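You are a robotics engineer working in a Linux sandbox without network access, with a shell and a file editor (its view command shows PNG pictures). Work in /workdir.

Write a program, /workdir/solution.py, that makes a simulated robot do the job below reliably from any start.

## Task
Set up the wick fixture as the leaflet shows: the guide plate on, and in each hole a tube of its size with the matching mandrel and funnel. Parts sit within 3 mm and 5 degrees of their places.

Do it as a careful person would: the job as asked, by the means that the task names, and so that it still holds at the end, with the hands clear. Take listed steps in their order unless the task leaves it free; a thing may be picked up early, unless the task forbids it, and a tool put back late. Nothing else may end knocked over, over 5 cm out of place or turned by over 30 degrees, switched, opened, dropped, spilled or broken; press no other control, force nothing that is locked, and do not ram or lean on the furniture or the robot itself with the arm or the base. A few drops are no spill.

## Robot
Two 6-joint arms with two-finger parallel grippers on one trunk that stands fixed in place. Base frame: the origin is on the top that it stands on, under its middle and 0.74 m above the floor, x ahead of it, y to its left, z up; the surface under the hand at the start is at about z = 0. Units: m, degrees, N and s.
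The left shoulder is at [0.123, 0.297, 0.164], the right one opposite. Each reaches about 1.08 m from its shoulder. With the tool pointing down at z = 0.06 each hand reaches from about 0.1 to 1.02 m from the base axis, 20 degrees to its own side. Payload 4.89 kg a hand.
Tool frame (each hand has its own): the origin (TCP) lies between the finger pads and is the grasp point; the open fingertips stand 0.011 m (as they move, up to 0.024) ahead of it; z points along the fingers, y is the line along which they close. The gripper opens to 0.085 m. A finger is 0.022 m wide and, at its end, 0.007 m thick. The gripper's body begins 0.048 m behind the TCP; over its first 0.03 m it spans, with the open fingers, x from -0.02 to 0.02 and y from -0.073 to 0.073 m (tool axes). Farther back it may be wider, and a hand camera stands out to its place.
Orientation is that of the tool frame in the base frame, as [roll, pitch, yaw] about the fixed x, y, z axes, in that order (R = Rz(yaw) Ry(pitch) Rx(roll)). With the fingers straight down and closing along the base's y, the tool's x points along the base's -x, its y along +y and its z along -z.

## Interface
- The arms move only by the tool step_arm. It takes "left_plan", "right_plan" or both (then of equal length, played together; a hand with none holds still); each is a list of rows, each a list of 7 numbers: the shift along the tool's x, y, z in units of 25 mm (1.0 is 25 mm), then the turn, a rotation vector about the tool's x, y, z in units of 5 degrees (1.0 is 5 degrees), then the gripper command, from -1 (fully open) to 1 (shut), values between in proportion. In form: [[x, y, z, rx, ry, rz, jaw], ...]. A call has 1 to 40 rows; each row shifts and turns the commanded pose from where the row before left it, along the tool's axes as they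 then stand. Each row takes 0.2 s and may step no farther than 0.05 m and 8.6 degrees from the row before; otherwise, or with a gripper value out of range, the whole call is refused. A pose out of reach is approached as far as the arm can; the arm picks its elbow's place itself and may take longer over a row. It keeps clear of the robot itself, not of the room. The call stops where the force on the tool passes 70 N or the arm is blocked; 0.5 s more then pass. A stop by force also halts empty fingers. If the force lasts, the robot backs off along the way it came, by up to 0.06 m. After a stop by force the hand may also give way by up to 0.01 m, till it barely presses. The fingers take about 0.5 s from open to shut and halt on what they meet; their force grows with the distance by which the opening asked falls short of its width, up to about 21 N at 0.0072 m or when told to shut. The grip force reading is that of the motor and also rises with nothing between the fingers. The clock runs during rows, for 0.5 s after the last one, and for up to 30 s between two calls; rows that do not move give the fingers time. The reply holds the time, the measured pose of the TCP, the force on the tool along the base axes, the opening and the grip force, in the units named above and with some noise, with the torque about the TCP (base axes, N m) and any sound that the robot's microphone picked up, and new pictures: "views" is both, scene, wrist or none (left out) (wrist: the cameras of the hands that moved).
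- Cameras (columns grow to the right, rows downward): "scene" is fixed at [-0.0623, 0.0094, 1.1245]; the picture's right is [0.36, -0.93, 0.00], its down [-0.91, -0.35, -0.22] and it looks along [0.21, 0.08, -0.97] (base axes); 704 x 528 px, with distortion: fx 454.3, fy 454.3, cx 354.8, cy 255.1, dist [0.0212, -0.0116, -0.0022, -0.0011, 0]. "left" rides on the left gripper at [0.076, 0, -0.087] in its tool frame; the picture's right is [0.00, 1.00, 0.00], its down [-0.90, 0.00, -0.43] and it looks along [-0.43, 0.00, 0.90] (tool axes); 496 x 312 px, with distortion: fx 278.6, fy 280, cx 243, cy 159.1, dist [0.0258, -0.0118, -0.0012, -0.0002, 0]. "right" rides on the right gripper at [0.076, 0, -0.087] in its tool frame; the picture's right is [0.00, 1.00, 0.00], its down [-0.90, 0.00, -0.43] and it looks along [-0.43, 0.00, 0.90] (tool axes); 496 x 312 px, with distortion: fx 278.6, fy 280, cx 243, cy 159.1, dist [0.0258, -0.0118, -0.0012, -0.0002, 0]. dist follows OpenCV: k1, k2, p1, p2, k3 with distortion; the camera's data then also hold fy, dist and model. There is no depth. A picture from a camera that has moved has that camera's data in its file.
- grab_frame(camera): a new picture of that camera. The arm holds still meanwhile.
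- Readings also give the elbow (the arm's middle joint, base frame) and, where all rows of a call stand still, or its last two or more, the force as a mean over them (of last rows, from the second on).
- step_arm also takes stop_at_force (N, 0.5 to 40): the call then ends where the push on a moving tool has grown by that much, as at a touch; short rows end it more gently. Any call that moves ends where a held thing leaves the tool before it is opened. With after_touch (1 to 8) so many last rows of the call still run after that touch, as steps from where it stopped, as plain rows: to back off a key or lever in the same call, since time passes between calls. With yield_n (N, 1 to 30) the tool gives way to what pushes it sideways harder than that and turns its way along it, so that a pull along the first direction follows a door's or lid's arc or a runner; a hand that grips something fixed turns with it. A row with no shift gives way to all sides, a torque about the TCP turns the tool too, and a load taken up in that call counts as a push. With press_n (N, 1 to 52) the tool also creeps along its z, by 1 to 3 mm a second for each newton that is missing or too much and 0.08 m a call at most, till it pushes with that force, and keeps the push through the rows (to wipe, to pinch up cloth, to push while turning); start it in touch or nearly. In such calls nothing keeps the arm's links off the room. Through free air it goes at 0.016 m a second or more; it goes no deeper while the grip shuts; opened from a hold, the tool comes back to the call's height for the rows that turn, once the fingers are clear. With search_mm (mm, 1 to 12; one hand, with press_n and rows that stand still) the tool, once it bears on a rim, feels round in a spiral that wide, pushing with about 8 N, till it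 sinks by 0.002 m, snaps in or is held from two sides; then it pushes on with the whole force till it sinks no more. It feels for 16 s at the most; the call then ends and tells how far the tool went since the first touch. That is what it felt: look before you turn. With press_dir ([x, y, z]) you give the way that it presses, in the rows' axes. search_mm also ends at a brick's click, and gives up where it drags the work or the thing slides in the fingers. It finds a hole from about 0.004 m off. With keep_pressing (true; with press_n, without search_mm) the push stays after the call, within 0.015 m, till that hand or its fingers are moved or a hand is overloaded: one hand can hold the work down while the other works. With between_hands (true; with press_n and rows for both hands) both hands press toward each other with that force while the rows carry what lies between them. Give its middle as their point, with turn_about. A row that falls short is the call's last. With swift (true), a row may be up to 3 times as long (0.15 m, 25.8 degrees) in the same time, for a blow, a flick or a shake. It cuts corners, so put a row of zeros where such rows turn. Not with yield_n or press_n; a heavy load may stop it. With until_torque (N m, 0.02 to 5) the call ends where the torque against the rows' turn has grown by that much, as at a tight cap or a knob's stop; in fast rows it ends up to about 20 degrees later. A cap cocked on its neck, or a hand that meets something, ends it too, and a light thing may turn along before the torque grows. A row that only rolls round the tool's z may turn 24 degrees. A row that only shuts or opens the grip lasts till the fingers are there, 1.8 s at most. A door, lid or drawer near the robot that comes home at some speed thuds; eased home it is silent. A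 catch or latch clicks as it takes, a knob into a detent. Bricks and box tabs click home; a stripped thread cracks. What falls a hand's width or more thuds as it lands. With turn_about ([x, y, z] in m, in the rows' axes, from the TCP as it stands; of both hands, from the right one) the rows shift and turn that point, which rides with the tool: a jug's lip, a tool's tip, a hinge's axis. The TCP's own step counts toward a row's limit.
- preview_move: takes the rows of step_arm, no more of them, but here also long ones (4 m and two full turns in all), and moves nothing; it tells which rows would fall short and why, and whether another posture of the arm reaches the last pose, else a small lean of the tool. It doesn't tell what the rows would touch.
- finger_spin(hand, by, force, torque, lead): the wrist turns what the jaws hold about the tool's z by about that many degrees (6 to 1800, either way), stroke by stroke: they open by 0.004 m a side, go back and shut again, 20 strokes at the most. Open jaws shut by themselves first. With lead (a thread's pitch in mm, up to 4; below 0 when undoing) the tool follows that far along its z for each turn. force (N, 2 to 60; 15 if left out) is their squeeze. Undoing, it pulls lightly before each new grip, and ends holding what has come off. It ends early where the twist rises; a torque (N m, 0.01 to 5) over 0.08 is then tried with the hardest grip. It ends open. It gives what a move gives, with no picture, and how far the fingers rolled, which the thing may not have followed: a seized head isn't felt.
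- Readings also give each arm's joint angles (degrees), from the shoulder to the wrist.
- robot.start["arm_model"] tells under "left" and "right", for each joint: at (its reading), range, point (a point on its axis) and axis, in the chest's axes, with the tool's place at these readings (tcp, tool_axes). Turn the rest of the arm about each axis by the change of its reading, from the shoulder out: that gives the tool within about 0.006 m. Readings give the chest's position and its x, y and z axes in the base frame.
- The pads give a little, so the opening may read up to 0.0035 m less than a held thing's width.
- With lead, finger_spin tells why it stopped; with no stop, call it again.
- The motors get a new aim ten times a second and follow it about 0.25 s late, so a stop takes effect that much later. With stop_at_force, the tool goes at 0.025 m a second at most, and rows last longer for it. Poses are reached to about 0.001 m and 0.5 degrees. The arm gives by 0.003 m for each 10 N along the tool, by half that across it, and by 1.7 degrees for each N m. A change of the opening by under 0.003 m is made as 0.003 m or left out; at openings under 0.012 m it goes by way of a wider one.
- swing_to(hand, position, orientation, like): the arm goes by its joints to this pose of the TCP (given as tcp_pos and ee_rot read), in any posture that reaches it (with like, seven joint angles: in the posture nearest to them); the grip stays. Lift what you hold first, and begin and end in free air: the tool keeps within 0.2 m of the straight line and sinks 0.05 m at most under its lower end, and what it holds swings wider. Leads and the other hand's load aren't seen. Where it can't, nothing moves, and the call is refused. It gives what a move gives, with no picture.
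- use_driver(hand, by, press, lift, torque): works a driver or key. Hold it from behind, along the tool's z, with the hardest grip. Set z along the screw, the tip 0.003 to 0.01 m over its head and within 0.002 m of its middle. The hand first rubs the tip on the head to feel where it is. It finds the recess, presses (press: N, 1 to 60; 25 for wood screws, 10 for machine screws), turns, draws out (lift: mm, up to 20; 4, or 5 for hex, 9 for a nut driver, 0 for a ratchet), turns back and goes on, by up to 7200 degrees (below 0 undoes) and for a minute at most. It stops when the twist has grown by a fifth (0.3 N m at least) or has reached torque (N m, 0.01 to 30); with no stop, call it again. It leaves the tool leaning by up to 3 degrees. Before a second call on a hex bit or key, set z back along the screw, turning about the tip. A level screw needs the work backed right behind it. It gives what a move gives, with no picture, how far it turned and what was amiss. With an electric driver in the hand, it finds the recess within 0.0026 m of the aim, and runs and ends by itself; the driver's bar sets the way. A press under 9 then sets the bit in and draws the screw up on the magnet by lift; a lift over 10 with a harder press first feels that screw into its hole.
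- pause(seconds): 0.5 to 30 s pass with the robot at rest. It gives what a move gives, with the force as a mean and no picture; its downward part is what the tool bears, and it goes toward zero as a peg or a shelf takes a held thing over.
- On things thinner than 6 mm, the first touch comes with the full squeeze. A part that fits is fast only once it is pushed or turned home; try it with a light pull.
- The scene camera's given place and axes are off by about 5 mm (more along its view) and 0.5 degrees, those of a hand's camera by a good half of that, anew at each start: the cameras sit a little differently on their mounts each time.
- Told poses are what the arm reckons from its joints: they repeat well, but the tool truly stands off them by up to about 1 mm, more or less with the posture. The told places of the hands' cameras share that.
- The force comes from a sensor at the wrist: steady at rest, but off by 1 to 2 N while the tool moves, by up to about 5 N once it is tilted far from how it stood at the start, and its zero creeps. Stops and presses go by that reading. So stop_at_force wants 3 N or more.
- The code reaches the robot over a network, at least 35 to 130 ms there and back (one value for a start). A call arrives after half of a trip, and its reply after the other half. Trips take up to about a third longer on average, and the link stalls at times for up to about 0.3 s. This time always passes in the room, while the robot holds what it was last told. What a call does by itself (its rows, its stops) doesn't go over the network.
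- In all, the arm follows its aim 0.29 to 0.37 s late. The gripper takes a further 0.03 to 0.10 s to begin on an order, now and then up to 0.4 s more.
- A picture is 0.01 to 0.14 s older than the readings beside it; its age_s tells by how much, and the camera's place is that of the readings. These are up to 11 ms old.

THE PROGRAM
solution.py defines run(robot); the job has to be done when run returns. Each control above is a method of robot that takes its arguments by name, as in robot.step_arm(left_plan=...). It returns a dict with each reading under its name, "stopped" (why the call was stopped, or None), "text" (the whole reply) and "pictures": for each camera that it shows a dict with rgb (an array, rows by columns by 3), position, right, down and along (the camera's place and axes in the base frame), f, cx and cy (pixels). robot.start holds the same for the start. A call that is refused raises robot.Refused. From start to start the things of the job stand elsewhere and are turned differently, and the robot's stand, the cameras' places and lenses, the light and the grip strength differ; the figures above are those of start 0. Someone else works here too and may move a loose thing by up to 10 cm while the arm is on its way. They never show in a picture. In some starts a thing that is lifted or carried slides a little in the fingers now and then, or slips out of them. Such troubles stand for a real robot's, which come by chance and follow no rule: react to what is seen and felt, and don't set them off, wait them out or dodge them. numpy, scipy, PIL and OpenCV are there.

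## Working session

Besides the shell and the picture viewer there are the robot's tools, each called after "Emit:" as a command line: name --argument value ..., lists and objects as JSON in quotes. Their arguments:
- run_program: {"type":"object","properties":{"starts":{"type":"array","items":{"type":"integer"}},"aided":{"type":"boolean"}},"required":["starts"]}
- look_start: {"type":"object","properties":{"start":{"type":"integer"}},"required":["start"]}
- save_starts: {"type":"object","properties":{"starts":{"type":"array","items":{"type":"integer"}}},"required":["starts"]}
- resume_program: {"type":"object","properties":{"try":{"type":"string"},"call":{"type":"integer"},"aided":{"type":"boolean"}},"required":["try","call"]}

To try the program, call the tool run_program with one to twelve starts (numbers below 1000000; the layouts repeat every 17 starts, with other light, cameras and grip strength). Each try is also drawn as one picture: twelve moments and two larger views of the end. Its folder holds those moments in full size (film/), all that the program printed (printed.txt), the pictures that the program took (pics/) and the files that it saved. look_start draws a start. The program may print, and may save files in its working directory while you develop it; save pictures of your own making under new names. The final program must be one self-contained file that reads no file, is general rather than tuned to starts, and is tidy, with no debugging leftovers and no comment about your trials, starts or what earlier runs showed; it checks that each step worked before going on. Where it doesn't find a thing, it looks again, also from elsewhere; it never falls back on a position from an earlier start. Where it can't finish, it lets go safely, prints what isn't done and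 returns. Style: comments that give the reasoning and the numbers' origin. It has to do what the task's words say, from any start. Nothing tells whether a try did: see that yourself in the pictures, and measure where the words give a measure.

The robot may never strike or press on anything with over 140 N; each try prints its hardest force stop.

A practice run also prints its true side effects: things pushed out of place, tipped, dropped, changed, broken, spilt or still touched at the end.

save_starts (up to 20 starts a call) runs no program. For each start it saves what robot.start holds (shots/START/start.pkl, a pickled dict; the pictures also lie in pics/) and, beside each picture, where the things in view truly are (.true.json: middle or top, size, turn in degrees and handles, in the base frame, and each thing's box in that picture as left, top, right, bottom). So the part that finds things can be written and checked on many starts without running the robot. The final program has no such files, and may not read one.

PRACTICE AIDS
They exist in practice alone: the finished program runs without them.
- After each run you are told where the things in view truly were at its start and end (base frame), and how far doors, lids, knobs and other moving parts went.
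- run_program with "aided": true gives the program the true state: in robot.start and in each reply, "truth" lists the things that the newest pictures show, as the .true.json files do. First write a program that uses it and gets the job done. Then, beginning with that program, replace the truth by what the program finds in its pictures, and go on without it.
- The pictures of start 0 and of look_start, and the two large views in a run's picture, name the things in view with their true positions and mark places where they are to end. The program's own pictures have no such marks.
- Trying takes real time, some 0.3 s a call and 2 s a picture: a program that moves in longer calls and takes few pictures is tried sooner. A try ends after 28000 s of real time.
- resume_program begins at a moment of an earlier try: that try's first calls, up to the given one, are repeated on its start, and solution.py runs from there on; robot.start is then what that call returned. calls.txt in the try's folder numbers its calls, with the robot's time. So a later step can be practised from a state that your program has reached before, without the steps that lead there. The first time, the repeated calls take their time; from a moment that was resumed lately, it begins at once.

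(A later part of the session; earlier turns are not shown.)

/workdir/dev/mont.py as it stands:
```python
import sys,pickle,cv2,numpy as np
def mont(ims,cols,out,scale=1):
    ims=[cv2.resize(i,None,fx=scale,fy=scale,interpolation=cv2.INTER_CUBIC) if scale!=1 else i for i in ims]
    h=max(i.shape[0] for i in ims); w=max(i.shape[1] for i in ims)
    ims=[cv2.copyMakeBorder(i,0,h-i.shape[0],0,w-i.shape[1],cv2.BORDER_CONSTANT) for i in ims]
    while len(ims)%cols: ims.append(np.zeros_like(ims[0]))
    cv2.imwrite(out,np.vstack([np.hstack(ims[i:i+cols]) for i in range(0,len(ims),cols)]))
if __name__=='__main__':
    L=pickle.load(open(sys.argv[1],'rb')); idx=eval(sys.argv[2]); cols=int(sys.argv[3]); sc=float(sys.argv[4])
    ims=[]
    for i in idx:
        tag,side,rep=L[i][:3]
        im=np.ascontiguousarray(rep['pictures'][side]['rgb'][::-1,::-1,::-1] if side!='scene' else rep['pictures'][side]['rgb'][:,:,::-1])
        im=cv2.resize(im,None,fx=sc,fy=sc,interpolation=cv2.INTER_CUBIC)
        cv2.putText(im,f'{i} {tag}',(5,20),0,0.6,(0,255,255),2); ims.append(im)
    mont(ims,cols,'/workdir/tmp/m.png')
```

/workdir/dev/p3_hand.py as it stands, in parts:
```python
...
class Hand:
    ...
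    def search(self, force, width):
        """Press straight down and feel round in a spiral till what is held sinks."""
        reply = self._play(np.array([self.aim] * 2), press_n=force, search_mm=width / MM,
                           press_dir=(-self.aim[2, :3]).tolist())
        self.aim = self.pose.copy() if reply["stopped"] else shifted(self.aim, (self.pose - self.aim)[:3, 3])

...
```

```bash
cd /workdir && cat dev/p7_job.py dev/devlog.py dev/sm.py dev/lg.py dev/rp.py
```

```text
# ------------------------------------------------------------------------------------ the job

HOVER = 0.010           # gap at which the hand stops for a last look
PLAY = 0.009            # gap between each open finger and the part
TIGHT = 0.003           # least gap to other things at a grasp
TRIES = 6               # for each part


def grasps(part):
    """Tool poses that take a part as it rests, with what speaks against each."""
    depth, axis = KINDS[part.kind].grip_depth, part.pose[:3, 2]
    standing = lean(part.pose) < 10
    if part.kind == "plate":
        tops = [(apply(part.pose, (along, 0, 0)), 200 * abs(along)) for along in (0, -0.02, 0.02)]
        yaws = heading(part.pose[:2, 0]) + np.array([0, 180])
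    else:
        tops = [(apply(part.pose, part.shape.length * UP), 0)]
        yaws = np.arange(-180, 180, 15) if abs(axis[2]) > 0.98 else heading(axis) + np.array([0, 180])
    # A part that has fallen over is taken aslant, so that the hand can turn it by 90 degrees.
    pitches = (0, 15, -15, 30, -25, 45, 55) if standing else (35, -35, 45, -45, 55, 25, -25, 10, -10)
    poses, costs = [], []
    for (top, cost), yaw, pitch in itertools.product(tops, yaws, pitches):
        # The pads' lowest corner goes to the grip depth, but keeps a millimetre off the table.
        corner = PAD * (np.cos(np.radians(pitch)) + abs(np.sin(np.radians(pitch))))
        pads = top + ((corner if standing else 0.008) - depth) * axis
        pads[2] = max(pads[2], corner + MM)
        poses.append(tool(pads, yaw, pitch) @ frame((0, 0, PAD - fingertip(part.width))))
        costs.append(cost + 0.1 * abs(pitch) + 0.01 * abs(wrap(yaw)))
    return np.array(poses), np.array(costs)


def raised(poses, height):
    poses = np.array(poses)
    poses[..., 2, 3] += height
    return poses


def tightness(gaps):
    """The cost of a gap: none from the usual margin up, and no way at all under the least."""
    return np.where(gaps < TIGHT, np.inf, np.maximum(ROOM_MARGIN - gaps, 0) / MM)


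def laid_down(part, grasp):
    """A funnel that stands on its mouth is too far round for one grip: it is laid on its side first."""
    turn = -80 if tool_angles(grasp)[1] > 0 else 80
    axis = apply(nudge(np.r_[0, 0, 0, turn * grasp[:3, 1]]), part.pose[:3, 2])
    pose = nudge(np.r_[0, 0, 0, 1.25 * turn * grasp[:3, 1]]) @ part.pose
    return shifted(pose, (lying(part.shape, part.middle, heading(axis), 10) - pose)[:3, 3])


class Job(Sight):
    """Takes the parts to the fixture, one by one."""

    # -- choosing how to hold a part

    def column(self, hand, poses, rise, part):
        """The least gap while the open hand goes straight up from each pose."""
        return np.min([self.gap(hand, raised(poses, height), part.width + 2 * PLAY, [part])
                       for height in (0, rise / 2, rise)], axis=0)

    def way_out(self, part, pose):
        """How far a part at this pose has to rise to be free of what it stands in or on."""
        heights = np.arange(0.02, 0.13, 0.005)
        balls = part.balls(pose)
        free = gap_to_solids(balls[:, :3] + heights[:, None, None] * UP, balls[:, 3], self.room([part])) > HOVER
        return heights[free.argmax()]

    def setting(self, hand, part, held, goal):
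        """The best tool pose that has a held part at its goal, and its cost; round parts may be turned at will."""
        turns = (0, 180) if part.kind == "plate" else range(0, 360, 15) if lean(goal) < 10 else (0,)
        poses = np.array([goal @ frame(yaw=turn) for turn in turns]) @ inverse(held)
        yaws, pitches, _ = np.transpose([tool_angles(pose) for pose in poses])
        costs = tightness(self.column(hand, poses, self.way_out(part, goal), part)) + 0.03 * np.abs(yaws)
        costs[(poses[:, 2, 2] > -0.4) | (np.abs(pitches) > 66)] = np.inf
        return poses[costs.argmin()], costs.min()

    def plan(self, part, hands):
        """The hand and the grasp that best serve both ends of the trip."""
        # A rod's size is not known till it is gripped; any free seat does for planning.
        seat = self.free_seat(part)
        goal = self.goal(self.block, part, self.free_seat(Part(part.kind, False, part.pose)) if seat is None else seat)
        poses, costs = grasps(part)
        options = []
        for hand in hands:
            total = costs + tightness(self.column(hand, poses, KINDS[part.kind].grip_depth + HOVER, part))
            # Other things being equal, each hand keeps to its own side.
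            total += 2 * (part.pose[1, 3] * hand.arm.inward < 0)
            options += [(cost, hand, pose) for cost, pose in zip(total, poses)]
        best = np.inf, None, None
        for cost, hand, pose in sorted(options, key=lambda option: option[0]):
            if cost < best[0]:
                end = laid_down(part, pose) if lean(part.pose) > 150 else goal
                cost += self.setting(hand, part, inverse(pose) @ part.pose, end)[1]
                best = min(best, (cost, hand, pose), key=lambda option: option[0])
        if best[1] is None:
            raise Setback(f"no hand can take the {part} where it is")
        dbg("plan", part, best[1].side, best[0], best[2][:3, 3], tool_angles(best[2]))  #D
        return best[1:]

    # -- moving a part

    def approach(self, part):
        """Bring an open hand over a part, looking twice on the way; returns the hand and the grasp."""
        above = KINDS[part.kind].grip_depth + HOVER if lean(part.pose) < 10 else 0.045
        hand, grasp = self.plan(part, self.hands)
        self.call(hand)
        stands = np.array([raised(grasp, above) @ frame((0, 0, -0.05)), raised(grasp, above + 0.05)])
        self.go(hand, stands[int(self.gap(hand, stands[:1], hand.opening)[0] < ROOM_MARGIN)])
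        hand.grip(part.width + 2 * PLAY)
        views = [self.look(hand, [part])]
        if self.locate(views, part) < 0.4:
            raise Setback(f"the {part} is not where it was")
        _, grasp = self.plan(part, [hand])
        self.go(hand, raised(grasp, above))
        views.append(self.look(hand, [part]))
        before = part.pose
        if self.locate(views[1:], part) < 0.4 or np.linalg.norm((part.pose - before)[:3, 3]) > 5 * MM:
            raise Setback(f"the {part} has moved")
        self.locate(views, part)
        poses, _ = grasps(part)
        grasp = poses[np.linalg.norm((poses - grasp)[:, :3], axis=(1, 2)).argmin()]
        hand.line_to(raised(grasp, above))
        return hand, grasp

    def grip(self, hand, part, grasp):
        """Go down onto a part and take it; returns its pose in the hand."""
        hand.feel((grasp - hand.aim)[2, 3] * UP, 4.0)
        if (hand.pose - grasp)[2, 3] > 2 * MM:
            raise Setback(f"the fingers met something at the {part}")
        hand.grip(0.0)
        dbg("gripped", hand.opening, hand.force, (hand.pose - grasp)[:3, 3] * 1000)  #D
        if part.is_rod:
            # The two sizes are 2 mm apart, and the opening reads them to 0.4 mm.
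            part.wide = bool(hand.opening > SHAPES[part.kind, True].radius + SHAPES[part.kind, False].radius + 0.2 * MM)
        if abs(hand.opening - part.width) > 0.0035:
            hand.grip(part.width + 2 * PLAY)
            raise Setback(f"the fingers missed the {part}")
        held = inverse(hand.pose) @ part.pose
        held[1, 3] -= apply(inverse(hand.pose), part.middle)[1]     # the jaws have centred it
        self.look(hand)  #D
        dbg("  closed", truth_of(part, hand.pose @ held))  #D
        return held

    def carry(self, hand, part, held, pose):
        self.go(hand, pose, [part], part.balls(held))
        if not hand.holding:
            raise Setback(f"the {part} has slipped out")

    def line_up(self, hand, part, held, seat):
        """Hold a part over its seat and measure both, till they agree.

        Returns the part's pose in the hand, and the tool pose that has it home.
        """
        kind = KINDS[part.kind]
        pose, cost = self.setting(hand, part, held, self.goal(hand.block, part, seat))
        if np.isinf(cost):
            raise Setback(f"the {part} cannot be set down as it is held")
        for _ in range(4):
            self.carry(hand, part, held, raised(pose, kind.entry - kind.seated + 2 * HOVER))
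            carried = Part(part.kind, part.wide, hand.pose @ held)
            with self.in_the_air(part, carried.pose):
                # A hand's own camera looks along a rod and cannot tell its lean; the plate it sees well.
                sides = [] if part.kind == "plate" else self.watch(hand, part, seat)
                views = sides + [self.look(hand, [part, self.in_seat("tube", seat)])]
                now, score = self.in_hand(hand, views, part)
                if sides and (score < SEEN or lean(inverse(now) @ part.pose) > 2):
                    views += self.watch(hand, part, seat, sides)
                    now, score = self.in_hand(hand, views, part)
            if score < SEEN:
                raise Setback(f"the {part} is not seen in the fingers")
            held, balls = inverse(hand.pose) @ now, part.balls(now)
            for view in views:
                view.hide_balls(balls[:, :3], balls[:, 3])
            goal = self.sight_seat(hand, views, part, seat)
            if part.kind == "plate":
                goal = goal @ frame(yaw=180 * (goal[:3, 0] @ now[:3, 0] < 0))
            else:
                goal = frame(goal[:3, 3]) @ inverse(along_axis(now[:3, 3], now[:3, 2])) @ now
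            error, pose = inverse(now) @ goal, goal @ inverse(held)
            dbg("  error", error)  #D
            if np.linalg.norm((now - goal)[:2, 3]) < 4 * MM and lean(error) < 2.5:
                return held, pose
        raise Setback(f"the {part} does not stay still in the fingers")

    @contextmanager
    def in_the_air(self, part, pose):
        """For a while, count a part where the hand has it, and then again where it last rested."""
        rested, part.pose = part.pose, pose
        try:
            yield
        finally:
            part.pose = rested

    def lower(self, hand, part, pose, rise):
        """Lower a held part till the tool is at pose, feeling it past edges; tells whether it got there."""
        push = KINDS[part.kind].push
        hand.line_to(raised(pose, rise))
        for _ in range(7):
            free = hand.feel(((pose - hand.pose)[2, 3] - HOME) * UP, push)
            off = (hand.pose - pose)[:3, 3]
            dbg("  feel", free, off[2] * 1000, off[:2] * 1000, hand.force, hand.opening)  #D
            if not hand.holding:
                raise Setback(f"the {part} has slipped out")
            if off[2] < HOME or np.linalg.norm(off[:2]) > 6 * MM:
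                break
            # The holes leave half a millimetre of play, and the tubes have a step above their cone.
            hand.search(push + 1, 3 * MM)
        # It has to stand on something, unless the spring of the arm has taken up the last of the way.
        return abs(off[2]) < HOME + MM and np.linalg.norm(off[:2]) < 6 * MM

    def let_go(self, hand, part):
        hand.grip(part.width + 2 * PLAY)
        hand.line_to(raised(hand.aim, KINDS[part.kind].grip_depth + 0.04), 0.02)

    def put(self, hand, part, held):
        """Seat a held part, and check by eye that it is home."""
        kind, seat = KINDS[part.kind], self.free_seat(part)
        if seat is None:
            raise Setback(f"there is no seat left for a {part}")
        rise = kind.entry - kind.seated + HOVER
        for _ in range(3):
            held, pose = self.line_up(hand, part, held, seat)
            if self.lower(hand, part, pose, rise):
                break
            hand.feel(((pose - hand.pose)[2, 3] + rise) * UP, 15.0)
        else:
            raise Setback(f"the {part} does not go home")
        goal = self.goal(hand.block, part, seat)
        # A search leaves the part at one side of its play; bring it back to the middle.
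        aside = (goal - hand.pose @ held)[:3, 3] * (1, 1, 0)
        if part.kind != "plate" and np.linalg.norm(aside) > MM:
            hand.feel(aside + 0.5 * MM * UP, kind.push, MM)
        part.pose = goal
        self.let_go(hand, part)
        other = self.other(hand)
        views = [self.look(eye, [part]) for eye in ([hand] if part.kind == "plate" else [other, hand])]
        if not self.is_home(part, goal, *self.at_seat(views, part, goal)):
            raise Setback(f"the {part} does not look home")
        part.seat = seat

    def set_down(self, hand, part, held, goal):
        """Put a held part on the table or into its rack, and never let it fall."""
        with suppress(Setback):
            self.call(hand)
            pose, rise = self.setting(hand, part, held, goal)[0], self.way_out(part, goal)
            self.carry(hand, part, held, raised(pose, rise + HOVER))
            self.lower(hand, part, pose, rise)
        if hand.holding:
            hand.feel(-hand.aim[2, 3] * UP, KINDS[part.kind].push, 0.01)
            part.pose = hand.pose @ held
            self.let_go(hand, part)

    def place(self, part):
        hand, grasp = self.approach(part)
        held = self.grip(hand, part, grasp)
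        rested = part.pose
        try:
            hand.line_to(raised(hand.aim, self.way_out(part, rested) + 0.005), 0.015)
            if lean(rested) > 150:
                rested = laid_down(part, grasp)
            else:
                self.put(hand, part, held)
        finally:
            if hand.holding:
                self.set_down(hand, part, held, rested)

    def withdraw(self):
        """Take both hands straight up from whatever they are at; tells whether one had a part at the fixture."""
        at_fixture = False
        for hand in self.hands:
            if hand.asked_opening < FULLY_OPEN and hand.aim[2, 3] < PARKED[2] - 0.03:
                at_fixture |= bool((np.abs(inverse(self.block) @ hand.pose)[:2, 3] < (0.14, 0.06)).all())
                hand.feel(0.05 * UP, 10.0, 0.01)
        return at_fixture

    def finish(self, part):
        """Seat one part, finding it again after each setback; tells whether it is home."""
        near_seat = None
        for _ in range(TRIES):
            try:
                if near_seat is not None:
                    self.find_again(part, near_seat)
                if part.seat is None:
                    self.place(part)
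            except self.troubles as trouble:
                print(f"{part}: {trouble}")
                dbg("SETBACK", part, trouble, truth_of(part))  #D
            if part.seat is not None:
                return True
            near_seat = self.withdraw()
        return False

    def work(self):
        """Follow the leaflet; a step that cannot be finished ends the job, as the next ones rest on it."""
        for kind in KINDS:
            if not all([self.finish(part) for part in self.parts if part.kind == kind]):
                return


def run(robot):
    job = Job(robot)
    try:
        job.survey()
        job.work()
    except job.troubles as trouble:
        print(f"Stopped: {trouble}")
    for hand in job.hands:
        with suppress(*job.troubles):
            job.park(hand)
    left = [str(part) for part in job.parts if part.seat is None] if job.parts else ["all parts"]
    print("Not in place: " + ", ".join(left) if left else "The fixture is set up.")


# ======================= development wrapper (not part of the final program) =======================
import pickle as _pickle, time as _time, traceback as _traceback, builtins as _builtins
_LOG = []
_real_run = run
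def _pack(reply):
    if not isinstance(reply, dict): return reply
    out = dict(reply)
    if out.get("pictures"):
        out["pictures"] = {c: {**p, "rgb": cv2.imencode(".png", np.ascontiguousarray(p["rgb"]))[1].tobytes()} for c, p in out["pictures"].items()}
    return out
class _Logged:
    def __init__(self, robot):
        self._robot = robot; self.start = robot.start; self.Refused = robot.Refused; self.t = 0.0; self.pics = 0
        _LOG.append(("start", {}, _pack(robot.start)))
    def __getattr__(self, name):
        def call(**kw):
            try:
                reply = getattr(self._robot, name)(**kw)
            except self._robot.Refused as e:
                _LOG.append((name, kw, {"refused": str(e)})); dbg("REFUSED", name, e); raise
            if reply.get("stopped") and not kw.get("stop_at_force"): dbg("STOPPED", reply["stopped"])
            _LOG.append((name, kw, _pack(reply))); self.t = reply.get("time_s", self.t)
            return reply
        return call
_R = [None]
_OUT = open("debug.txt", "w")
def dbg(*a):
    print(f"[{len(_LOG) - 1} t{_R[0].t:.0f}]", *[_fmt(x) for x in a], file=_OUT, flush=True)
def _fmt(x):
    if isinstance(x, np.ndarray) and x.shape == (4, 4):
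        return str(np.round(x[:3, 3] * 1000, 1).tolist()).replace(" ", "") + str(np.round(Rotation.from_matrix(x[:3, :3]).as_euler("xyz", degrees=True)[::-1], 1).tolist()).replace(" ", "")
    if isinstance(x, np.ndarray): return str(np.round(x.astype(float), 4).tolist()).replace(" ", "")
    if isinstance(x, (float, np.floating)): return f"{x:.4g}"
    return x
def truth_of(part, pose=None):
    """nearest true thing of that kind in the newest reply that has any (aided runs only)"""
    for _, _, r in _LOG[::-1]:
        if r.get("truth") is not None:
            T = [t for t in r["truth"] if (" " + part.kind) in t["name"]]
            if not T: return "T-"
            last = [r for _, _, r in _LOG if "left_tcp_pos" in r][-1]
            c = apply(part.pose if pose is None else pose, (0, 0, -0.005 if part.kind == "plate" else part.shape.length / 2))
            t = min(T, key=lambda t: np.linalg.norm(t["centre"] - c))
            return f"T[{t['name'].split()[0]} {np.round((c - t['centre']) * 1000, 1).tolist()} tilt {t['tilt']} yaw {t['yaw']}]".replace(", ", ",")
    return ""
def run(robot):
    _R[0] = _Logged(robot); t0 = _time.process_time()
    try:
        _real_run(_R[0])
    except Exception:
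        dbg(_traceback.format_exc()); print("CRASH", _traceback.format_exc().splitlines()[-1])
    finally:
        _pickle.dump(_LOG, open("log.pkl", "wb"))
        print("calls", len(_LOG), "pics", sum(l[0] == "grab_frame" for l in _LOG), "sim", _R[0].t, "cpu", round(_time.process_time() - t0))
import sys,re,glob
# one line per part: prior error, in-hand result, feels
for d in sys.argv[1:]:
  for f in sorted(glob.glob(f'/workdir/runs/{d}*/debug.txt')):
    print('==',f.split('/')[-2]); line=''
    for l in open(f):
        m=re.match(r'\[(\d+) t(\d+)\]\s+(\S+)\s*(.*)',l)
        if not m: 
            if 'Error' in l or 'Setback' in l: print(l.strip()[:200])
            continue
        i,t,k,r=m.groups(); T=re.search(r'T\[(\w+) (\[.*?\]) tilt (\d+)',r)
        tt=f'{T[2]}t{T[3]}' if T else ''
        if k=='closed': line=f'{i} {T[1] if T else ""} C{tt}'
        elif k=='arrived': line+=f' A{tt}'
        elif k=='in': q=r.split(); line+=f' H{i}{q[1]} s{q[2][:4]}/{q[3][:4]} {tt}'
        elif k=='feel': line+=f' f{float(r.split()[1]):.0f}'
        elif k=='search': line+=f' s{float(r.split()[0]):.0f}'
        elif k=='check': q=re.search(r'(\[.*?\])\[.*?\] (\S+)',r); print(line,f'K{q[1]}{q[2][:4]}',tt); line=''
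        elif k in('SETBACK','no','now','survey'): print(line,'\n   ',i,k,r[:150]); line=''
import pickle,cv2,numpy as np,glob
def load(path):
    if not path.endswith('.pkl'): path=sorted(glob.glob(f'/workdir/runs/{path}*/log.pkl'))[-1]
    L=pickle.load(open(path,'rb'))
    for n,k,r in L:
        if isinstance(r,dict) and r.get('pictures'):
            for p in r['pictures'].values(): p['rgb']=cv2.imdecode(np.frombuffer(p['rgb'],np.uint8),1)
    return L
def pics(L):
    out=[]; last=L[0][2]
    for i,(n,k,r) in enumerate(L):
        if n=='grab_frame': out.append((i,k['camera'],r['pictures'][k['camera']],last))
        elif 'left_tcp_pos' in r: last=r
    return out
if __name__=='__main__':
    import sys
    from mont import mont
    P=pics(load(sys.argv[1])); sel=eval(sys.argv[2]); sc=float(sys.argv[4]); ims=[]
    for i,s,p,_ in P:
        if i in sel:
            im=np.ascontiguousarray(p['rgb'][::-1,::-1,::-1]) if s!='scene' else np.ascontiguousarray(p['rgb'][:,:,::-1])
            im=cv2.resize(im,None,fx=sc,fy=sc,interpolation=cv2.INTER_CUBIC if sc>1 else cv2.INTER_AREA); cv2.putText(im,f'{i} {s}',(5,15),0,0.5,(0,255,255),1); ims.append(im)
    mont(ims,int(sys.argv[3]),'/workdir/tmp/m.png')
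# offline tools: replay a log through the current code
import glob,sys,time,lg
for f in sorted(glob.glob('/workdir/dev/p[0-9]_*.py')): exec(compile(open(f).read(),f,'exec'))
exec(open('/workdir/dev/draw.py').read())
from mont import mont
_src=open('/workdir/dev/devlog.py').read(); exec(_src[_src.index('def _fmt'):_src.index('def run(')])
_LOG=[]; QUIET=[False]
def dbg(*a):
    if not QUIET[0]: print(f'[{len(_LOG)-1}]',*[_fmt(x) for x in a])
class End(Exception): pass
class Replay:
    class Refused(Exception): pass
    def __init__(s,L,stop=10**9): s.L=L; s.start=L[0][2]; _LOG[:]=L[:1]; s.stop=stop
    def __getattr__(s,name):
        def call(**kw):
            if name=='preview_move' and s.L[len(_LOG)][0]!=name: return {'text':''}
            while name!='preview_move' and s.L[len(_LOG)][0]=='preview_move': _LOG.append(s.L[len(_LOG)])
            i=len(_LOG)
            if i>=min(len(s.L),s.stop+1) or s.L[i][0]!=name: raise End(f'{i} {name}')
            _LOG.append(s.L[i]); return s.L[i][2]
        return call
def rp(r,s):
    a,b,c=r[s+'_ee_rot']; return frame(r[s+'_tcp_pos'],c,b,a)
def ctx(name):
    """job after the survey (cached), and the log"""
    import pickle,os
    L=lg.load(name); job=Job(Replay(L)); c=f'/workdir/tmp/ctx_{name}.pkl'
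    if os.path.exists(c):
        fx,bl,job.leaflet,job.block,job.racks,pp=pickle.load(open(c,'rb')); job.parts=[Part(*p) for p in pp]
        for h,f,b in zip(job.hands,fx,bl): h.mount.fix=f; h.block=b
    else:
        QUIET[0]=True; job.survey(); QUIET[0]=False
        pickle.dump(([h.mount.fix for h in job.hands],[h.block for h in job.hands],job.leaflet,job.block,job.racks,[(p.kind,p.wide,p.pose) for p in job.parts]),open(c,'wb'))
    return job,L
def view_at(job,L,i):
    side=L[i][1]['camera']; h=job.hands[side=='right']; last=[r for _,_,r in L[:i] if 'left_tcp_pos' in r][-1]
    for k in job.hands: k._read(last)
    _LOG[:]=L[:i+1]
    v=View(L[i][2]['pictures'][side],h.mount,h.opening); v.hand=h; o=job.other(h); v.hide_hand(o.pose,o.opening); return v
def true_pose(L,i,kind,near):
    T=[t for t in L[i][2]['truth'] if ' '+kind in t['name']]; t=min(T,key=lambda t:np.linalg.norm(np.array(t['centre'])-near)); return t
G,R_,Y=(0,255,0),(0,0,255),(0,255,255)
```

Emit:
run_program --starts '[38,39,43,46]' --aided true

```text
start 38: the program ran to its end; ended at 615 s after 424 calls; force stops 0; side effects: none; picture: runs/017_start38/film.png
truly, at the start (base frame, m): guide plate middle [0.209, 0.321, 0.005], turned -83.0 degrees; wide copper tube middle [0.35, 0.372, 0.06], turned -90.0 degrees; thick mandrel middle [0.35, -0.143, 0.068], turned -90.0 degrees; wide funnel middle [0.264, -0.258, 0.016], turned -156.0 degrees; narrow copper tube middle [0.35, 0.417, 0.06], turned -90.0 degrees; thin mandrel middle [0.35, -0.234, 0.068], turned -90.0 degrees; narrow funnel middle [0.103, 0.117, 0.016], turned 60.0 degrees; narrow copper tube middle [0.35, 0.282, 0.06], turned -90.0 degrees; thin mandrel middle [0.351, -0.278, 0.068], turned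 -90.0 degrees; narrow funnel middle [0.31, -0.362, 0.016], turned 70.0 degrees; wide copper tube middle [0.35, 0.327, 0.06], turned -90.0 degrees; thick mandrel middle [0.35, -0.188, 0.068], turned -90.0 degrees; wide funnel middle [0.215, 0.013, 0.016], turned 120.0 degrees; wick leaflet middle [0.518, 0.079, 0.133], turned -95.0 degrees
truly, at the end (base frame, m): guide plate middle [0.29, 0.07, 0.067], turned -90.0 degrees; wide copper tube middle [0.29, 0.138, 0.063], turned -45.0 degrees; thick mandrel middle [0.29, 0.139, 0.083], turned -90.0 degrees; wide funnel middle [0.291, 0.003, 0.124], turned -110.0 degrees; narrow copper tube middle [0.29, 0.093, 0.063], turned -135.0 degrees; thin mandrel middle [0.29, 0.092, 0.083], turned -60.0 degrees; narrow funnel middle [0.29, 0.048, 0.124], turned 120.0 degrees; narrow copper tube middle [0.29, 0.048, 0.063], turned -135.0 degrees; thin mandrel middle [0.289, 0.048, 0.083], turned -60.0 degrees; narrow funnel middle [0.29, 0.093, 0.124], turned 130.0 degrees; wide copper tube middle [0.29, 0.003, 0.063], turned 3.0 degrees; thick mandrel middle [0.29, 0.003, 0.083], turned -60.0 degrees; wide funnel middle [0.29, 0.138, 0.124], turned 164.0 degrees
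The fixture is set up.
calls 425 pics 109 sim 615.1 cpu 32

start 39: the program ran to its end; ended at 675 s after 513 calls; force stops 0; side effects: none; picture: runs/017_start39/film.png
truly, at the start (base frame, m): guide plate middle [0.49, 0.275, 0.005], turned 67.0 degrees; wide copper tube middle [0.4, 0.223, 0.06], turned -90.0 degrees; thick mandrel middle [0.4, -0.292, 0.068], turned -90.0 degrees; wide funnel middle [0.515, -0.441, 0.016], turned 10.0 degrees; narrow copper tube middle [0.4, 0.267, 0.06], turned -90.0 degrees; thin mandrel middle [0.4, -0.384, 0.068], turned -90.0 degrees; narrow copper tube middle [0.4, 0.132, 0.06], turned -90.0 degrees; thin mandrel middle [0.401, -0.428, 0.068], turned -90.0 degrees; narrow funnel middle [0.303, -0.309, 0.016], turned 162.0 degrees; wide copper tube middle [0.4, 0.178, 0.06], turned -90.0 degrees; thick mandrel middle [0.4, -0.337, 0.068], turned -90.0 degrees; wide funnel middle [0.41, 0.014, 0.016], turned 40.0 degrees; wick leaflet middle [0.576, -0.099, 0.133], turned -86.0 degrees
truly, at the end (base frame, m): guide plate middle [0.34, -0.08, 0.067], turned -90.0 degrees; wide copper tube middle [0.34, -0.012, 0.063], turned -135.0 degrees; thick mandrel middle [0.34, -0.012, 0.083], turned -90.0 degrees; wide funnel middle [0.34, -0.148, 0.124], turned -43.0 degrees; narrow copper tube middle [0.34, -0.058, 0.063], turned -45.0 degrees; thin mandrel middle [0.34, -0.057, 0.083], turned -90.0 degrees; narrow funnel middle [0.339, -0.103, 0.124], turned 123.0 degrees; narrow copper tube middle [0.34, -0.103, 0.063], turned -135.0 degrees; thin mandrel middle [0.339, -0.102, 0.083], turned -112.0 degrees; narrow funnel middle [0.34, -0.058, 0.124], turned 102.0 degrees; wide copper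 tube middle [0.34, -0.148, 0.063], turned -90.0 degrees; thick mandrel middle [0.34, -0.148, 0.083], turned -90.0 degrees; wide funnel middle [0.34, -0.012, 0.124], turned 26.0 degrees
wide mandrel: stopped in row 5 (right hand): the held thing left the tool; the commanded pose is now the measured one
narrow funnel: stopped in row 3 (right hand): the held thing left the tool; the commanded pose is now the measured one
The fixture is set up.
calls 514 pics 132 sim 674.8 cpu 39

start 43: the program ran to its end; ended at 617 s after 430 calls; force stops 0; side effects: none; picture: runs/017_start43/film.png
truly, at the start (base frame, m): guide plate middle [0.05, 0.255, 0.005], turned -40.0 degrees; wide copper tube middle [0.25, 0.322, 0.06], turned -90.0 degrees; thick mandrel middle [0.25, -0.193, 0.068], turned -90.0 degrees; wide funnel middle [0.069, -0.139, 0.016], turned 156.0 degrees; narrow copper tube middle [0.25, 0.367, 0.06], turned -90.0 degrees; thin mandrel middle [0.25, -0.284, 0.068], turned -90.0 degrees; narrow funnel middle [0.105, -0.039, 0.016], turned -125.0 degrees; narrow copper tube middle [0.25, 0.232, 0.06], turned -90.0 degrees; thin mandrel middle [0.251, -0.328, 0.068], turned -90.0 degrees; narrow funnel middle [0.323, -0.234, 0.016], turned -92.0 degrees; wide copper tube middle [0.25, 0.277, 0.06], turned -90.0 degrees; thick mandrel middle [0.25, -0.238, 0.068], turned -90.0 degrees; wide funnel middle [0.132, -0.151, 0.016], turned 161.0 degrees; wick leaflet middle [0.407, 0.117, 0.133], turned -91.0 degrees; starter kit leaflet middle [0.751, -0.5, 0.133], turned 90.0 degrees
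truly, at the end (base frame, m): guide plate middle [0.19, 0.02, 0.067], turned -90.0 degrees; wide copper tube middle [0.19, 0.087, 0.063], turned -60.0 degrees; thick mandrel middle [0.19, 0.087, 0.082], turned -90.0 degrees; wide funnel middle [0.19, -0.048, 0.124], turned -159.0 degrees; narrow copper tube middle [0.19, 0.043, 0.063], turned -15.0 degrees; thin mandrel middle [0.19, 0.042, 0.083], turned -90.0 degrees; narrow funnel middle [0.19, -0.003, 0.124], turned -133.0 degrees; narrow copper tube middle [0.19, -0.003, 0.063], turned -45.0 degrees; thin mandrel middle [0.19, -0.003, 0.083], turned -89.0 degrees; narrow funnel middle [0.19, 0.043, 0.124], turned -153.0 degrees; wide copper tube middle [0.19, -0.048, 0.063], turned -15.0 degrees; thick mandrel middle [0.19, -0.048, 0.083], turned -90.0 degrees; wide funnel middle [0.19, 0.087, 0.124], turned 115.0 degrees; starter kit leaflet middle [0.751, -0.5, 0.133], turned 90.0 degrees
The fixture is set up.
calls 431 pics 108 sim 617.4 cpu 34

start 46: the program ran to its end; ended at 667 s after 479 calls; force stops 0; side effects: none; picture: runs/017_start46/film.png
truly, at the start (base frame, m): guide plate middle [0.13, 0.183, 0.005], turned -124.0 degrees; wide copper tube middle [0.35, 0.222, 0.06], turned -90.0 degrees; thick mandrel middle [0.35, -0.293, 0.068], turned -90.0 degrees; wide funnel middle [0.167, -0.167, 0.016], turned 126.0 degrees; narrow copper tube middle [0.35, 0.267, 0.06], turned -90.0 degrees; thin mandrel middle [0.35, -0.384, 0.068], turned -90.0 degrees; narrow funnel middle [0.234, -0.12, 0.016], turned 82.0 degrees; narrow copper tube middle [0.35, 0.132, 0.06], turned -90.0 degrees; thin mandrel middle [0.351, -0.428, 0.068], turned -90.0 degrees; narrow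 funnel middle [0.371, -0.207, 0.016], turned 164.0 degrees; wide copper tube middle [0.35, 0.177, 0.06], turned -90.0 degrees; thick mandrel middle [0.35, -0.338, 0.068], turned -90.0 degrees; wide funnel middle [0.158, -0.038, 0.016], turned -138.0 degrees; wick leaflet middle [0.544, -0.08, 0.133], turned -90.0 degrees
truly, at the end (base frame, m): guide plate middle [0.29, -0.08, 0.067], turned -90.0 degrees; wide copper tube middle [0.29, -0.013, 0.063], turned -136.0 degrees; thick mandrel middle [0.291, -0.014, 0.083], turned -90.0 degrees; wide funnel middle [0.29, -0.148, 0.124], turned 81.0 degrees; narrow copper tube middle [0.29, -0.058, 0.063], turned -45.0 degrees; thin mandrel middle [0.29, -0.059, 0.083], turned -60.0 degrees; narrow funnel middle [0.291, -0.058, 0.124], turned 21.0 degrees; narrow copper tube middle [0.29, -0.103, 0.063], turned -135.0 degrees; thin mandrel middle [0.29, -0.104, 0.083], turned -60.0 degrees; narrow funnel middle [0.29, -0.103, 0.124], turned 71.0 degrees; wide copper tube middle [0.29, -0.148, 0.063], turned -90.0 degrees; thick mandrel middle [0.29, -0.148, 0.083], turned -60.0 degrees; wide funnel middle [0.29, -0.013, 0.124], turned 176.0 degrees
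narrow funnel: the narrow funnel has moved
The fixture is set up.
calls 480 pics 125 sim 666.6 cpu 36
```

```bash
cd /workdir && cat > dev/sm.py <<'EOF'
import sys,re,glob
# one line per part: prior error, in-hand result, feels
for d in sys.argv[1:]:
  for f in sorted(glob.glob(f'/workdir/runs/{d}*/debug.txt')):
    print('==',f.split('/')[-2]); line=''
    for l in open(f):
        m=re.match(r'\[(\d+) t(\d+)\]\s+(\S+)\s*(.*)',l)
        if not m: 
            if 'Error' in l or 'Setback' in l: print(l.strip()[:200])
            continue
        i,t,k,r=m.groups(); T=re.search(r'T\[(\w+) (\[.*?\]) tilt (\d+)',r)
        tt=f'{T[2]}t{T[3]}' if T else ''
        if k=='plan' and not line: q=r.split(); line=f'{i} {q[0][0]}{q[1][:3]} {q[2][0]}'
        elif k=='located': line+=' L'+re.search(r'\] (\S+)',r)[1][1:4]
        elif k=='closed': line+=f' C{tt}'
        elif k=='in': q=r.split(); line+=f' H{i} p{q[1].split(",")[-2]} s{q[2][1:4]}/{q[3][1:4]} {tt}'
        elif k=='feel': line+=f' f{float(r.split()[1]):.0f}'
        elif k=='check': q=re.search(r'(\[.*?\])\[.*?\] (\S+)',r); print(line,f'K{q[1]}{q[2][1:4]}',tt); line=''
        elif k in('SETBACK','no','now','survey','examined','fallen','INJECT','REFUSED'): print((line+'\n' if line else '')+'   ',i,k,r[:170]); line=''
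EOF
python dev/sm.py 017
```

```text
== 017_start38
68 gpla l L.96 L.93 L.97 C[-0.3,0.7,0.1]t0 H83 p-0.0 s.77/.77 [0.1,1.0,0.3]t0 f19 f0 K[0.4,0.8,0.6].78 [-0.3,0.7,0.6]t0
90 wtub l L.88 L.91 L.90 C[0.7,0.4,0.0]t0 H108 p0.4 s.68/.68 [-0.0,0.4,-0.4]t0 f10 f-1 K[0.1,-0.8,0.1].85 [1.0,0.9,0.2]t0
117 wtub l L.91 L.91 L.91 C[-0.5,-0.2,0.0]t0 H137 p0.2 s.75/.75 [0.9,0.5,0.4]t0 f53 f10 f8 f-3 K[0.7,0.0,0.8].88 [0.3,0.4,0.9]t0
149 wtub l L.87 L.83 L.85 C[-0.1,0.0,0.0]t0 H169 p0.3 s.62/.62 [0.0,0.1,0.7]t0 f53 f0 K[-0.1,1.1,0.5].88 [-0.4,0.7,0.6]t0
177 wtub l L.84 L.91 L.88 C[0.7,-0.1,0.0]t0 H197 p0.6 s.65/.65 [0.0,0.8,0.2]t1 f10 f-0 K[0.2,-0.1,2.2].86 [0.6,0.0,2.3]t1
205 wman r L.74 L.91 L.83 C[-1.2,0.9,-0.5]t2 H226 p1.5 s.55/.59 [0.1,0.3,1.8]t2 f0 K[0.1,-0.1,-0.6].46 [1.4,0.1,-0.5]t0
233 wman r L.76 L.89 L.83 C[-0.7,0.6,-0.5]t1 H253 p0.6 s.55/.61 [-0.0,0.6,1.2]t1 f0 K[-0.0,0.1,-1.3].57 [-0.0,-0.4,-1.1]t0
260 wman r L.84 L.90 L.87 C[0.3,0.7,-0.5]t0 H280 p-0.4 s.68/.68 [0.5,0.9,2.0]t0 f1 K[1.0,-0.2,-0.4].50 [1.3,0.8,-0.2]t0
287 wman r L.95 L.95 L.94 C[-0.1,-0.0,-0.5]t0 H308 p0.1 s.66/.66 [-0.0,0.2,1.5]t0 f0 K[1.9,-0.2,-0.6].46 [1.0,0.7,-0.4]t0
314 wfun r L.91 L.80 L.84 C[-0.1,-0.2,0.0]t0 H334 p0.3 s.74/.74 [0.6,-0.1,1.0]t0 f0 K[0.2,-0.8,0.7].78 [-0.3,0.1,0.9]t0
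340 wfun l L.77 L.70 L.76 C[0.0,0.1,0.0]t0 H361 p-0.2 s.74/.74 [0.8,0.8,0.9]t0 f1 K[0.3,0.6,0.9].79 [0.1,0.1,1.0]t0
367 nfun l L.77 L.76 L.74 C[0.4,0.3,0.0]t0 H387 p-0.1 s.70/.70 [0.6,0.3,0.2]t0 f0 K[0.3,0.1,0.8].77 [0.3,0.1,0.9]t0
393 nfun r L.91 L.82 L.84 C[0.3,0.2,0.0]t0 H414 p0.7 s.72/.71 [-0.3,0.3,0.9]t0 f1 K[0.1,-0.4,0.7].75 [0.7,-0.0,0.9]t0
== 017_start39
68 gpla l L.94 L.86 L.92 C[-0.1,-0.0,0.1]t0 H83 p-0.2 s.58/.58 [-0.9,-1.2,0.7]t0 f1 K[-0.1,-0.8,1.7].84 [-0.1,-0.4,1.8]t0
88 wtub l L.90 L.90 L.89 C[-0.5,-0.2,0.0]t0 H107 p-0.1 s.69/.69 [-1.5,-0.3,0.6]t0 f53 f11 f1 K[0.2,0.3,0.1].78 [-1.3,0.5,0.2]t0
117 wtub l L.85 L.83 L.84 C[-0.4,-0.0,0.0]t0 H137 p0.1 s.66/.66 [-1.5,-0.7,1.4]t0 f53 f1 K[-0.1,0.9,0.7].86 [-1.4,-0.9,0.8]t0
145 wtub l L.90 L.78 L.83 C[-0.9,-0.9,0.0]t0 H165 p0.1 s.63/.63 [-1.0,-0.4,0.4]t0 f53 f1 K[0.1,-0.5,0.1].79 [-1.0,-0.8,0.3]t0
173 wtub l L.79 L.79 L.79 C[-0.8,0.4,0.0]t0 H193 p0.6 s.69/.69 [-0.9,-0.9,1.2]t0 f52 f0 K[-0.2,-0.7,0.5].81 [-0.5,-0.3,0.6]t0
201 wman r L.79 L.83 L.81 C[-1.6,-1.5,-0.5]t1 H222 p0.8 s.52/.52 [-0.9,-0.4,1.2]t1 f1 K[0.2,1.0,-0.5].60 [-0.4,-1.5,-0.4]t0
228 wman r L.82 L.92 L.87 C[-0.5,-0.9,-0.5]t0 H249 p0.7 s.36/.47 [0.3,-0.8,-1.9]t0 f-2 K[0.9,-0.1,-0.2].57 [-1.4,0.2,-0.1]t0
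256 wman r L.86 L.90 L.88 C[-0.7,0.0,-0.5]t1 H276 p0.2 s.62/.62 [-0.2,-0.1,0.9]t0 f-0 K[-1.1,-0.1,-3.6].54 [0.0,-1.8,-3.4]t0
282 wman r L.92 L.93 L.93 C[-0.5,-0.5,-0.5]t0
    296 SETBACK wide mandrel stopped in row 5 (right hand): the held thing left the tool; the commanded pose is now the measured one T[thick [0.5,-3.7,-0.5] tilt 3 yaw -90.0]
    307 examined wide mandrel [399.5,-293.7,5.0][90.4,-0.0,-0.0] 0.002137 0.7775 3 T[thick [0.5,-3.7,-0.5] tilt 3 yaw -90.0]
307 wman r L.93 L.96 L.95 C[0.3,-0.2,-0.5]t1 H325 p-0.2 s.57/.57 [-0.0,-0.1,1.4]t1 f0 K[0.2,-0.5,-1.2].53 [0.1,-0.2,-1.1]t0
333 wfun r L.83 L.73 L.80 C[-0.1,-0.6,0.0]t0 H355 p-0.1 s.70/.69 [-0.2,-0.6,1.0]t0 f2 K[0.1,1.1,1.1].79 [-0.3,-0.6,1.2]t0
361 wfun l L.73 L.56 L.67 C[0.0,0.5,-0.0]t0 H382 p0.3 s.71/.71 [-0.0,-0.6,-0.5]t0 f10 f-0 K[-0.1,-0.9,-0.3].74 [-0.2,-1.0,-0.2]t0
391 nfun r L.94 L.72 L.85 C[-0.3,-0.7,0.0]t0
    407 SETBACK narrow funnel stopped in row 3 (right hand): the held thing left the tool; the commanded pose is now the measured one T[narrow [-29.4,-5.4,4.0] tilt 77 yaw -106.0]
    418 examined narrow funnel [173.7,-287.8,32.0][-179.1,-0.0,-180.0] 180 0.1392 3 T[narrow [-16.3,-4.8,4.0] tilt 78 yaw -122.0]
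    456 examined narrow funnel [173.5,-284.7,10.0][2.0,80.0,0.0] 79.99 0.7393 3 T[narrow [-0.7,-1.2,0.8] tilt 78 yaw -122.0]
456 nfun r L.91 L.87 L.89 C[0.4,-0.1,0.8]t78 H475 p-1.4 s.68/.68 [-0.8,-0.6,0.7]t2 f1 K[1.2,0.9,1.3].78 [-0.4,0.5,1.5]t0
481 nfun r L.83 L.81 L.74 C[-0.4,0.2,0.0]t0 H501 p0.6 s.71/.71 [-0.5,-0.6,1.2]t0 f1 K[0.1,-0.6,1.4].79 [-0.2,-0.6,1.6]t0
== 017_start43
60 gpla l L.93 L.90 L.93 C[-1.4,1.1,0.2]t0 H75 p-0.1 s.87/.87 [-0.8,0.4,1.3]t0 f1 K[0.6,-0.6,0.8].86 [-1.0,1.3,0.9]t0
80 wtub l L.96 L.93 L.95 C[-1.3,1.2,-0.0]t0 H98 p0.1 s.69/.69 [-1.4,0.0,-0.1]t1 f52 f10 f-0 K[-0.1,-0.8,0.2].84 [-0.7,1.2,0.3]t1
108 wtub l L.93 L.91 L.92 C[-1.5,1.0,-0.0]t0 H128 p0.6 s.71/.71 [-1.1,0.6,0.1]t0 f10 f-1 K[0.6,0.1,-0.3].88 [-1.5,1.9,-0.2]t1
137 wtub l L.95 L.95 L.95 C[-1.8,0.3,-0.0]t0 H157 p0.4 s.69/.69 [-0.9,-0.2,-1.4]t0 f9 f-2 K[-0.1,-0.4,0.3].89 [-1.2,1.1,0.4]t0
166 wtub l L.96 L.96 L.96 C[-0.5,-0.9,-0.0]t0 H187 p-0.3 s.66/.66 [-1.6,0.2,0.1]t0 f52 f21 f9 f5 f-4 K[-0.8,-1.6,-0.2].74 [0.3,0.5,-0.1]t1
202 wman r L.80 L.91 L.84 C[-2.1,0.7,-0.5]t1 H223 p2.2 s.53/.52 [-1.2,-0.4,1.1]t2 H226 p1.9 s.53/.53 [-0.8,-0.4,1.3]t2 f1 K[-0.0,0.8,-1.1].61 [-0.5,0.3,-1.0]t0
232 wman r L.81 L.93 L.87 C[-1.1,-0.3,-0.5]t0 H253 p0.2 s.50/.50 [-2.0,-0.4,2.9]t0 f2 K[-1.2,0.0,3.4].33 [-1.0,-1.0,3.5]t0
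259 wman r L.82 L.92 L.87 C[-1.1,0.2,-0.5]t0 H280 p0.4 s.60/.60 [-0.9,0.6,1.1]t0 f-0 K[-0.1,0.9,-0.3].49 [-0.7,1.0,-0.2]t0
287 wman r L.96 L.96 L.96 C[-1.0,0.0,-0.5]t0 H308 p0.1 s.60/.60 [-2.1,0.4,2.3]t0 f2 K[-0.2,-0.0,0.5].41 [-1.8,-0.0,0.6]t0
315 wfun r L.86 L.87 L.85 C[-1.5,0.5,0.0]t0 H335 p0.1 s.76/.76 [-1.0,-0.6,0.5]t0 f-0 K[-0.2,-0.0,-0.0].83 [-1.0,0.1,0.1]t0
341 wfun r L.86 L.87 L.87 C[-1.3,-0.0,0.0]t0 H362 p0.2 s.71/.72 [-1.7,0.4,1.5]t0 f1 K[0.4,1.0,1.2].75 [-1.9,0.6,1.3]t0
368 nfun r L.80 L.83 L.82 C[-0.5,0.7,0.0]t1 H388 p-0.1 s.82/.85 [-0.8,1.0,1.4]t0 f11 f1 K[0.5,0.0,1.5].85 [-1.0,0.8,1.6]t1
397 nfun r L.77 L.86 L.83 C[-0.7,-0.2,0.0]t0 H418 p0.1 s.64/.65 [-1.3,0.1,1.2]t0 f1 K[1.2,0.3,1.5].77 [-1.3,0.4,1.6]t0
== 017_start46
69 gpla l L.92 L.88 L.92 C[0.2,-0.0,0.2]t0 H84 p0.1 s.66/.66 [0.0,0.0,0.1]t0 f0 K[0.1,-0.2,0.5].81 [0.6,-0.6,0.6]t0
89 wtub l L.86 L.92 L.91 C[-0.5,-0.3,0.0]t0 H107 p-0.3 s.68/.68 [0.8,-0.3,0.2]t0 f51 f-0 K[-0.2,-0.3,0.1].87 [0.7,-0.3,0.2]t0
116 wtub l L.86 L.87 L.86 C[0.6,-0.1,0.0]t0 H136 p1.0 s.68/.68 [0.6,-0.7,-0.9]t0 f51 f9 f-1 K[-0.6,0.3,0.8].82 [-0.1,-0.6,0.9]t1
147 wtub l L.82 L.78 L.80 C[-0.4,-0.5,0.0]t0 H167 p-0.4 s.69/.69 [0.1,-0.2,0.3]t0 f52 f0 K[-0.1,-0.9,0.4].89 [1.2,-0.3,0.5]t0
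176 wtub l L.83 L.97 L.90 C[0.4,-0.2,0.0]t0 H196 p0.3 s.69/.69 [1.0,-0.4,-0.2]t0 f-0 K[1.3,0.2,0.2].88 [0.0,0.2,0.3]t0
202 wman r L.75 L.91 L.83 C[0.1,-0.3,-0.5]t2 H223 p1.1 s.54/.53 [0.2,-0.1,1.1]t2 f1 K[-0.9,1.8,2.4].47 [-0.3,0.0,2.5]t0
229 wman r L.81 L.94 L.87 C[0.7,0.0,-0.5]t1 H249 p0.6 s.52/.52 [-0.4,0.0,0.9]t1 f0 K[-0.9,1.1,0.7].60 [0.2,-0.1,0.8]t0
256 wman r L.88 L.93 L.90 C[1.2,-0.3,-0.5]t0 H279 p0.1 s.73/.73 [0.9,0.1,2.3]t0 f1 K[-0.9,0.9,-0.8].44 [0.4,-0.8,-0.7]t0
285 wman r L.95 L.95 L.94 C[1.1,-0.4,-0.5]t0 H307 p-0.1 s.67/.67 [0.3,-0.0,2.1]t0 f2 K[-1.0,1.6,-0.6].36 [-0.8,-1.1,-0.4]t0
314 wfun r L.86 L.82 L.81 C[0.5,0.5,0.0]t0 H335 p0.3 s.71/.71 [0.7,-0.1,1.2]t0 f1 K[0.2,0.1,1.2].78 [1.1,0.0,1.3]t0
341 wfun r L.83 L.84 L.83 C[1.4,0.5,0.0]t0 H362 p0.5 s.71/.71 [0.3,0.3,0.7]t0 f1 K[-0.3,0.2,1.1].79 [1.1,-0.5,1.3]t0
368 nfun r L.82 L.08
    377 SETBACK narrow funnel the narrow funnel has moved T[narrow [1.1,-64.9,0.0] tilt 0 yaw 162.0]
    388 examined narrow funnel [360.9,-199.3,10.0][164.2,80.0,0.0] 80 0.09885 3 T[narrow [-14.2,-51.0,-3.3] tilt 0 yaw 162.0]
    425 examined narrow funnel [360.4,-144.6,-0.0][0.5,0.0,-0.0] 0.002918 0.7758 3 T[narrow [0.4,-0.6,-0.0] tilt 0 yaw 162.0]
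425 nfun r L.80 L.82 L.82 C[1.3,-0.8,0.0]t0 H443 p0.0 s.74/.75 [0.5,-0.7,1.4]t0 f1 K[-0.6,0.9,0.9].79 [0.3,-0.7,1.1]t0
449 nfun r L.89 L.85 L.85 C[1.5,0.3,0.0]t0 H469 p0.4 s.79/.79 [0.9,0.3,0.8]t1 f1 K[-0.1,-0.1,1.2].77 [0.3,-0.2,1.3]t0
```

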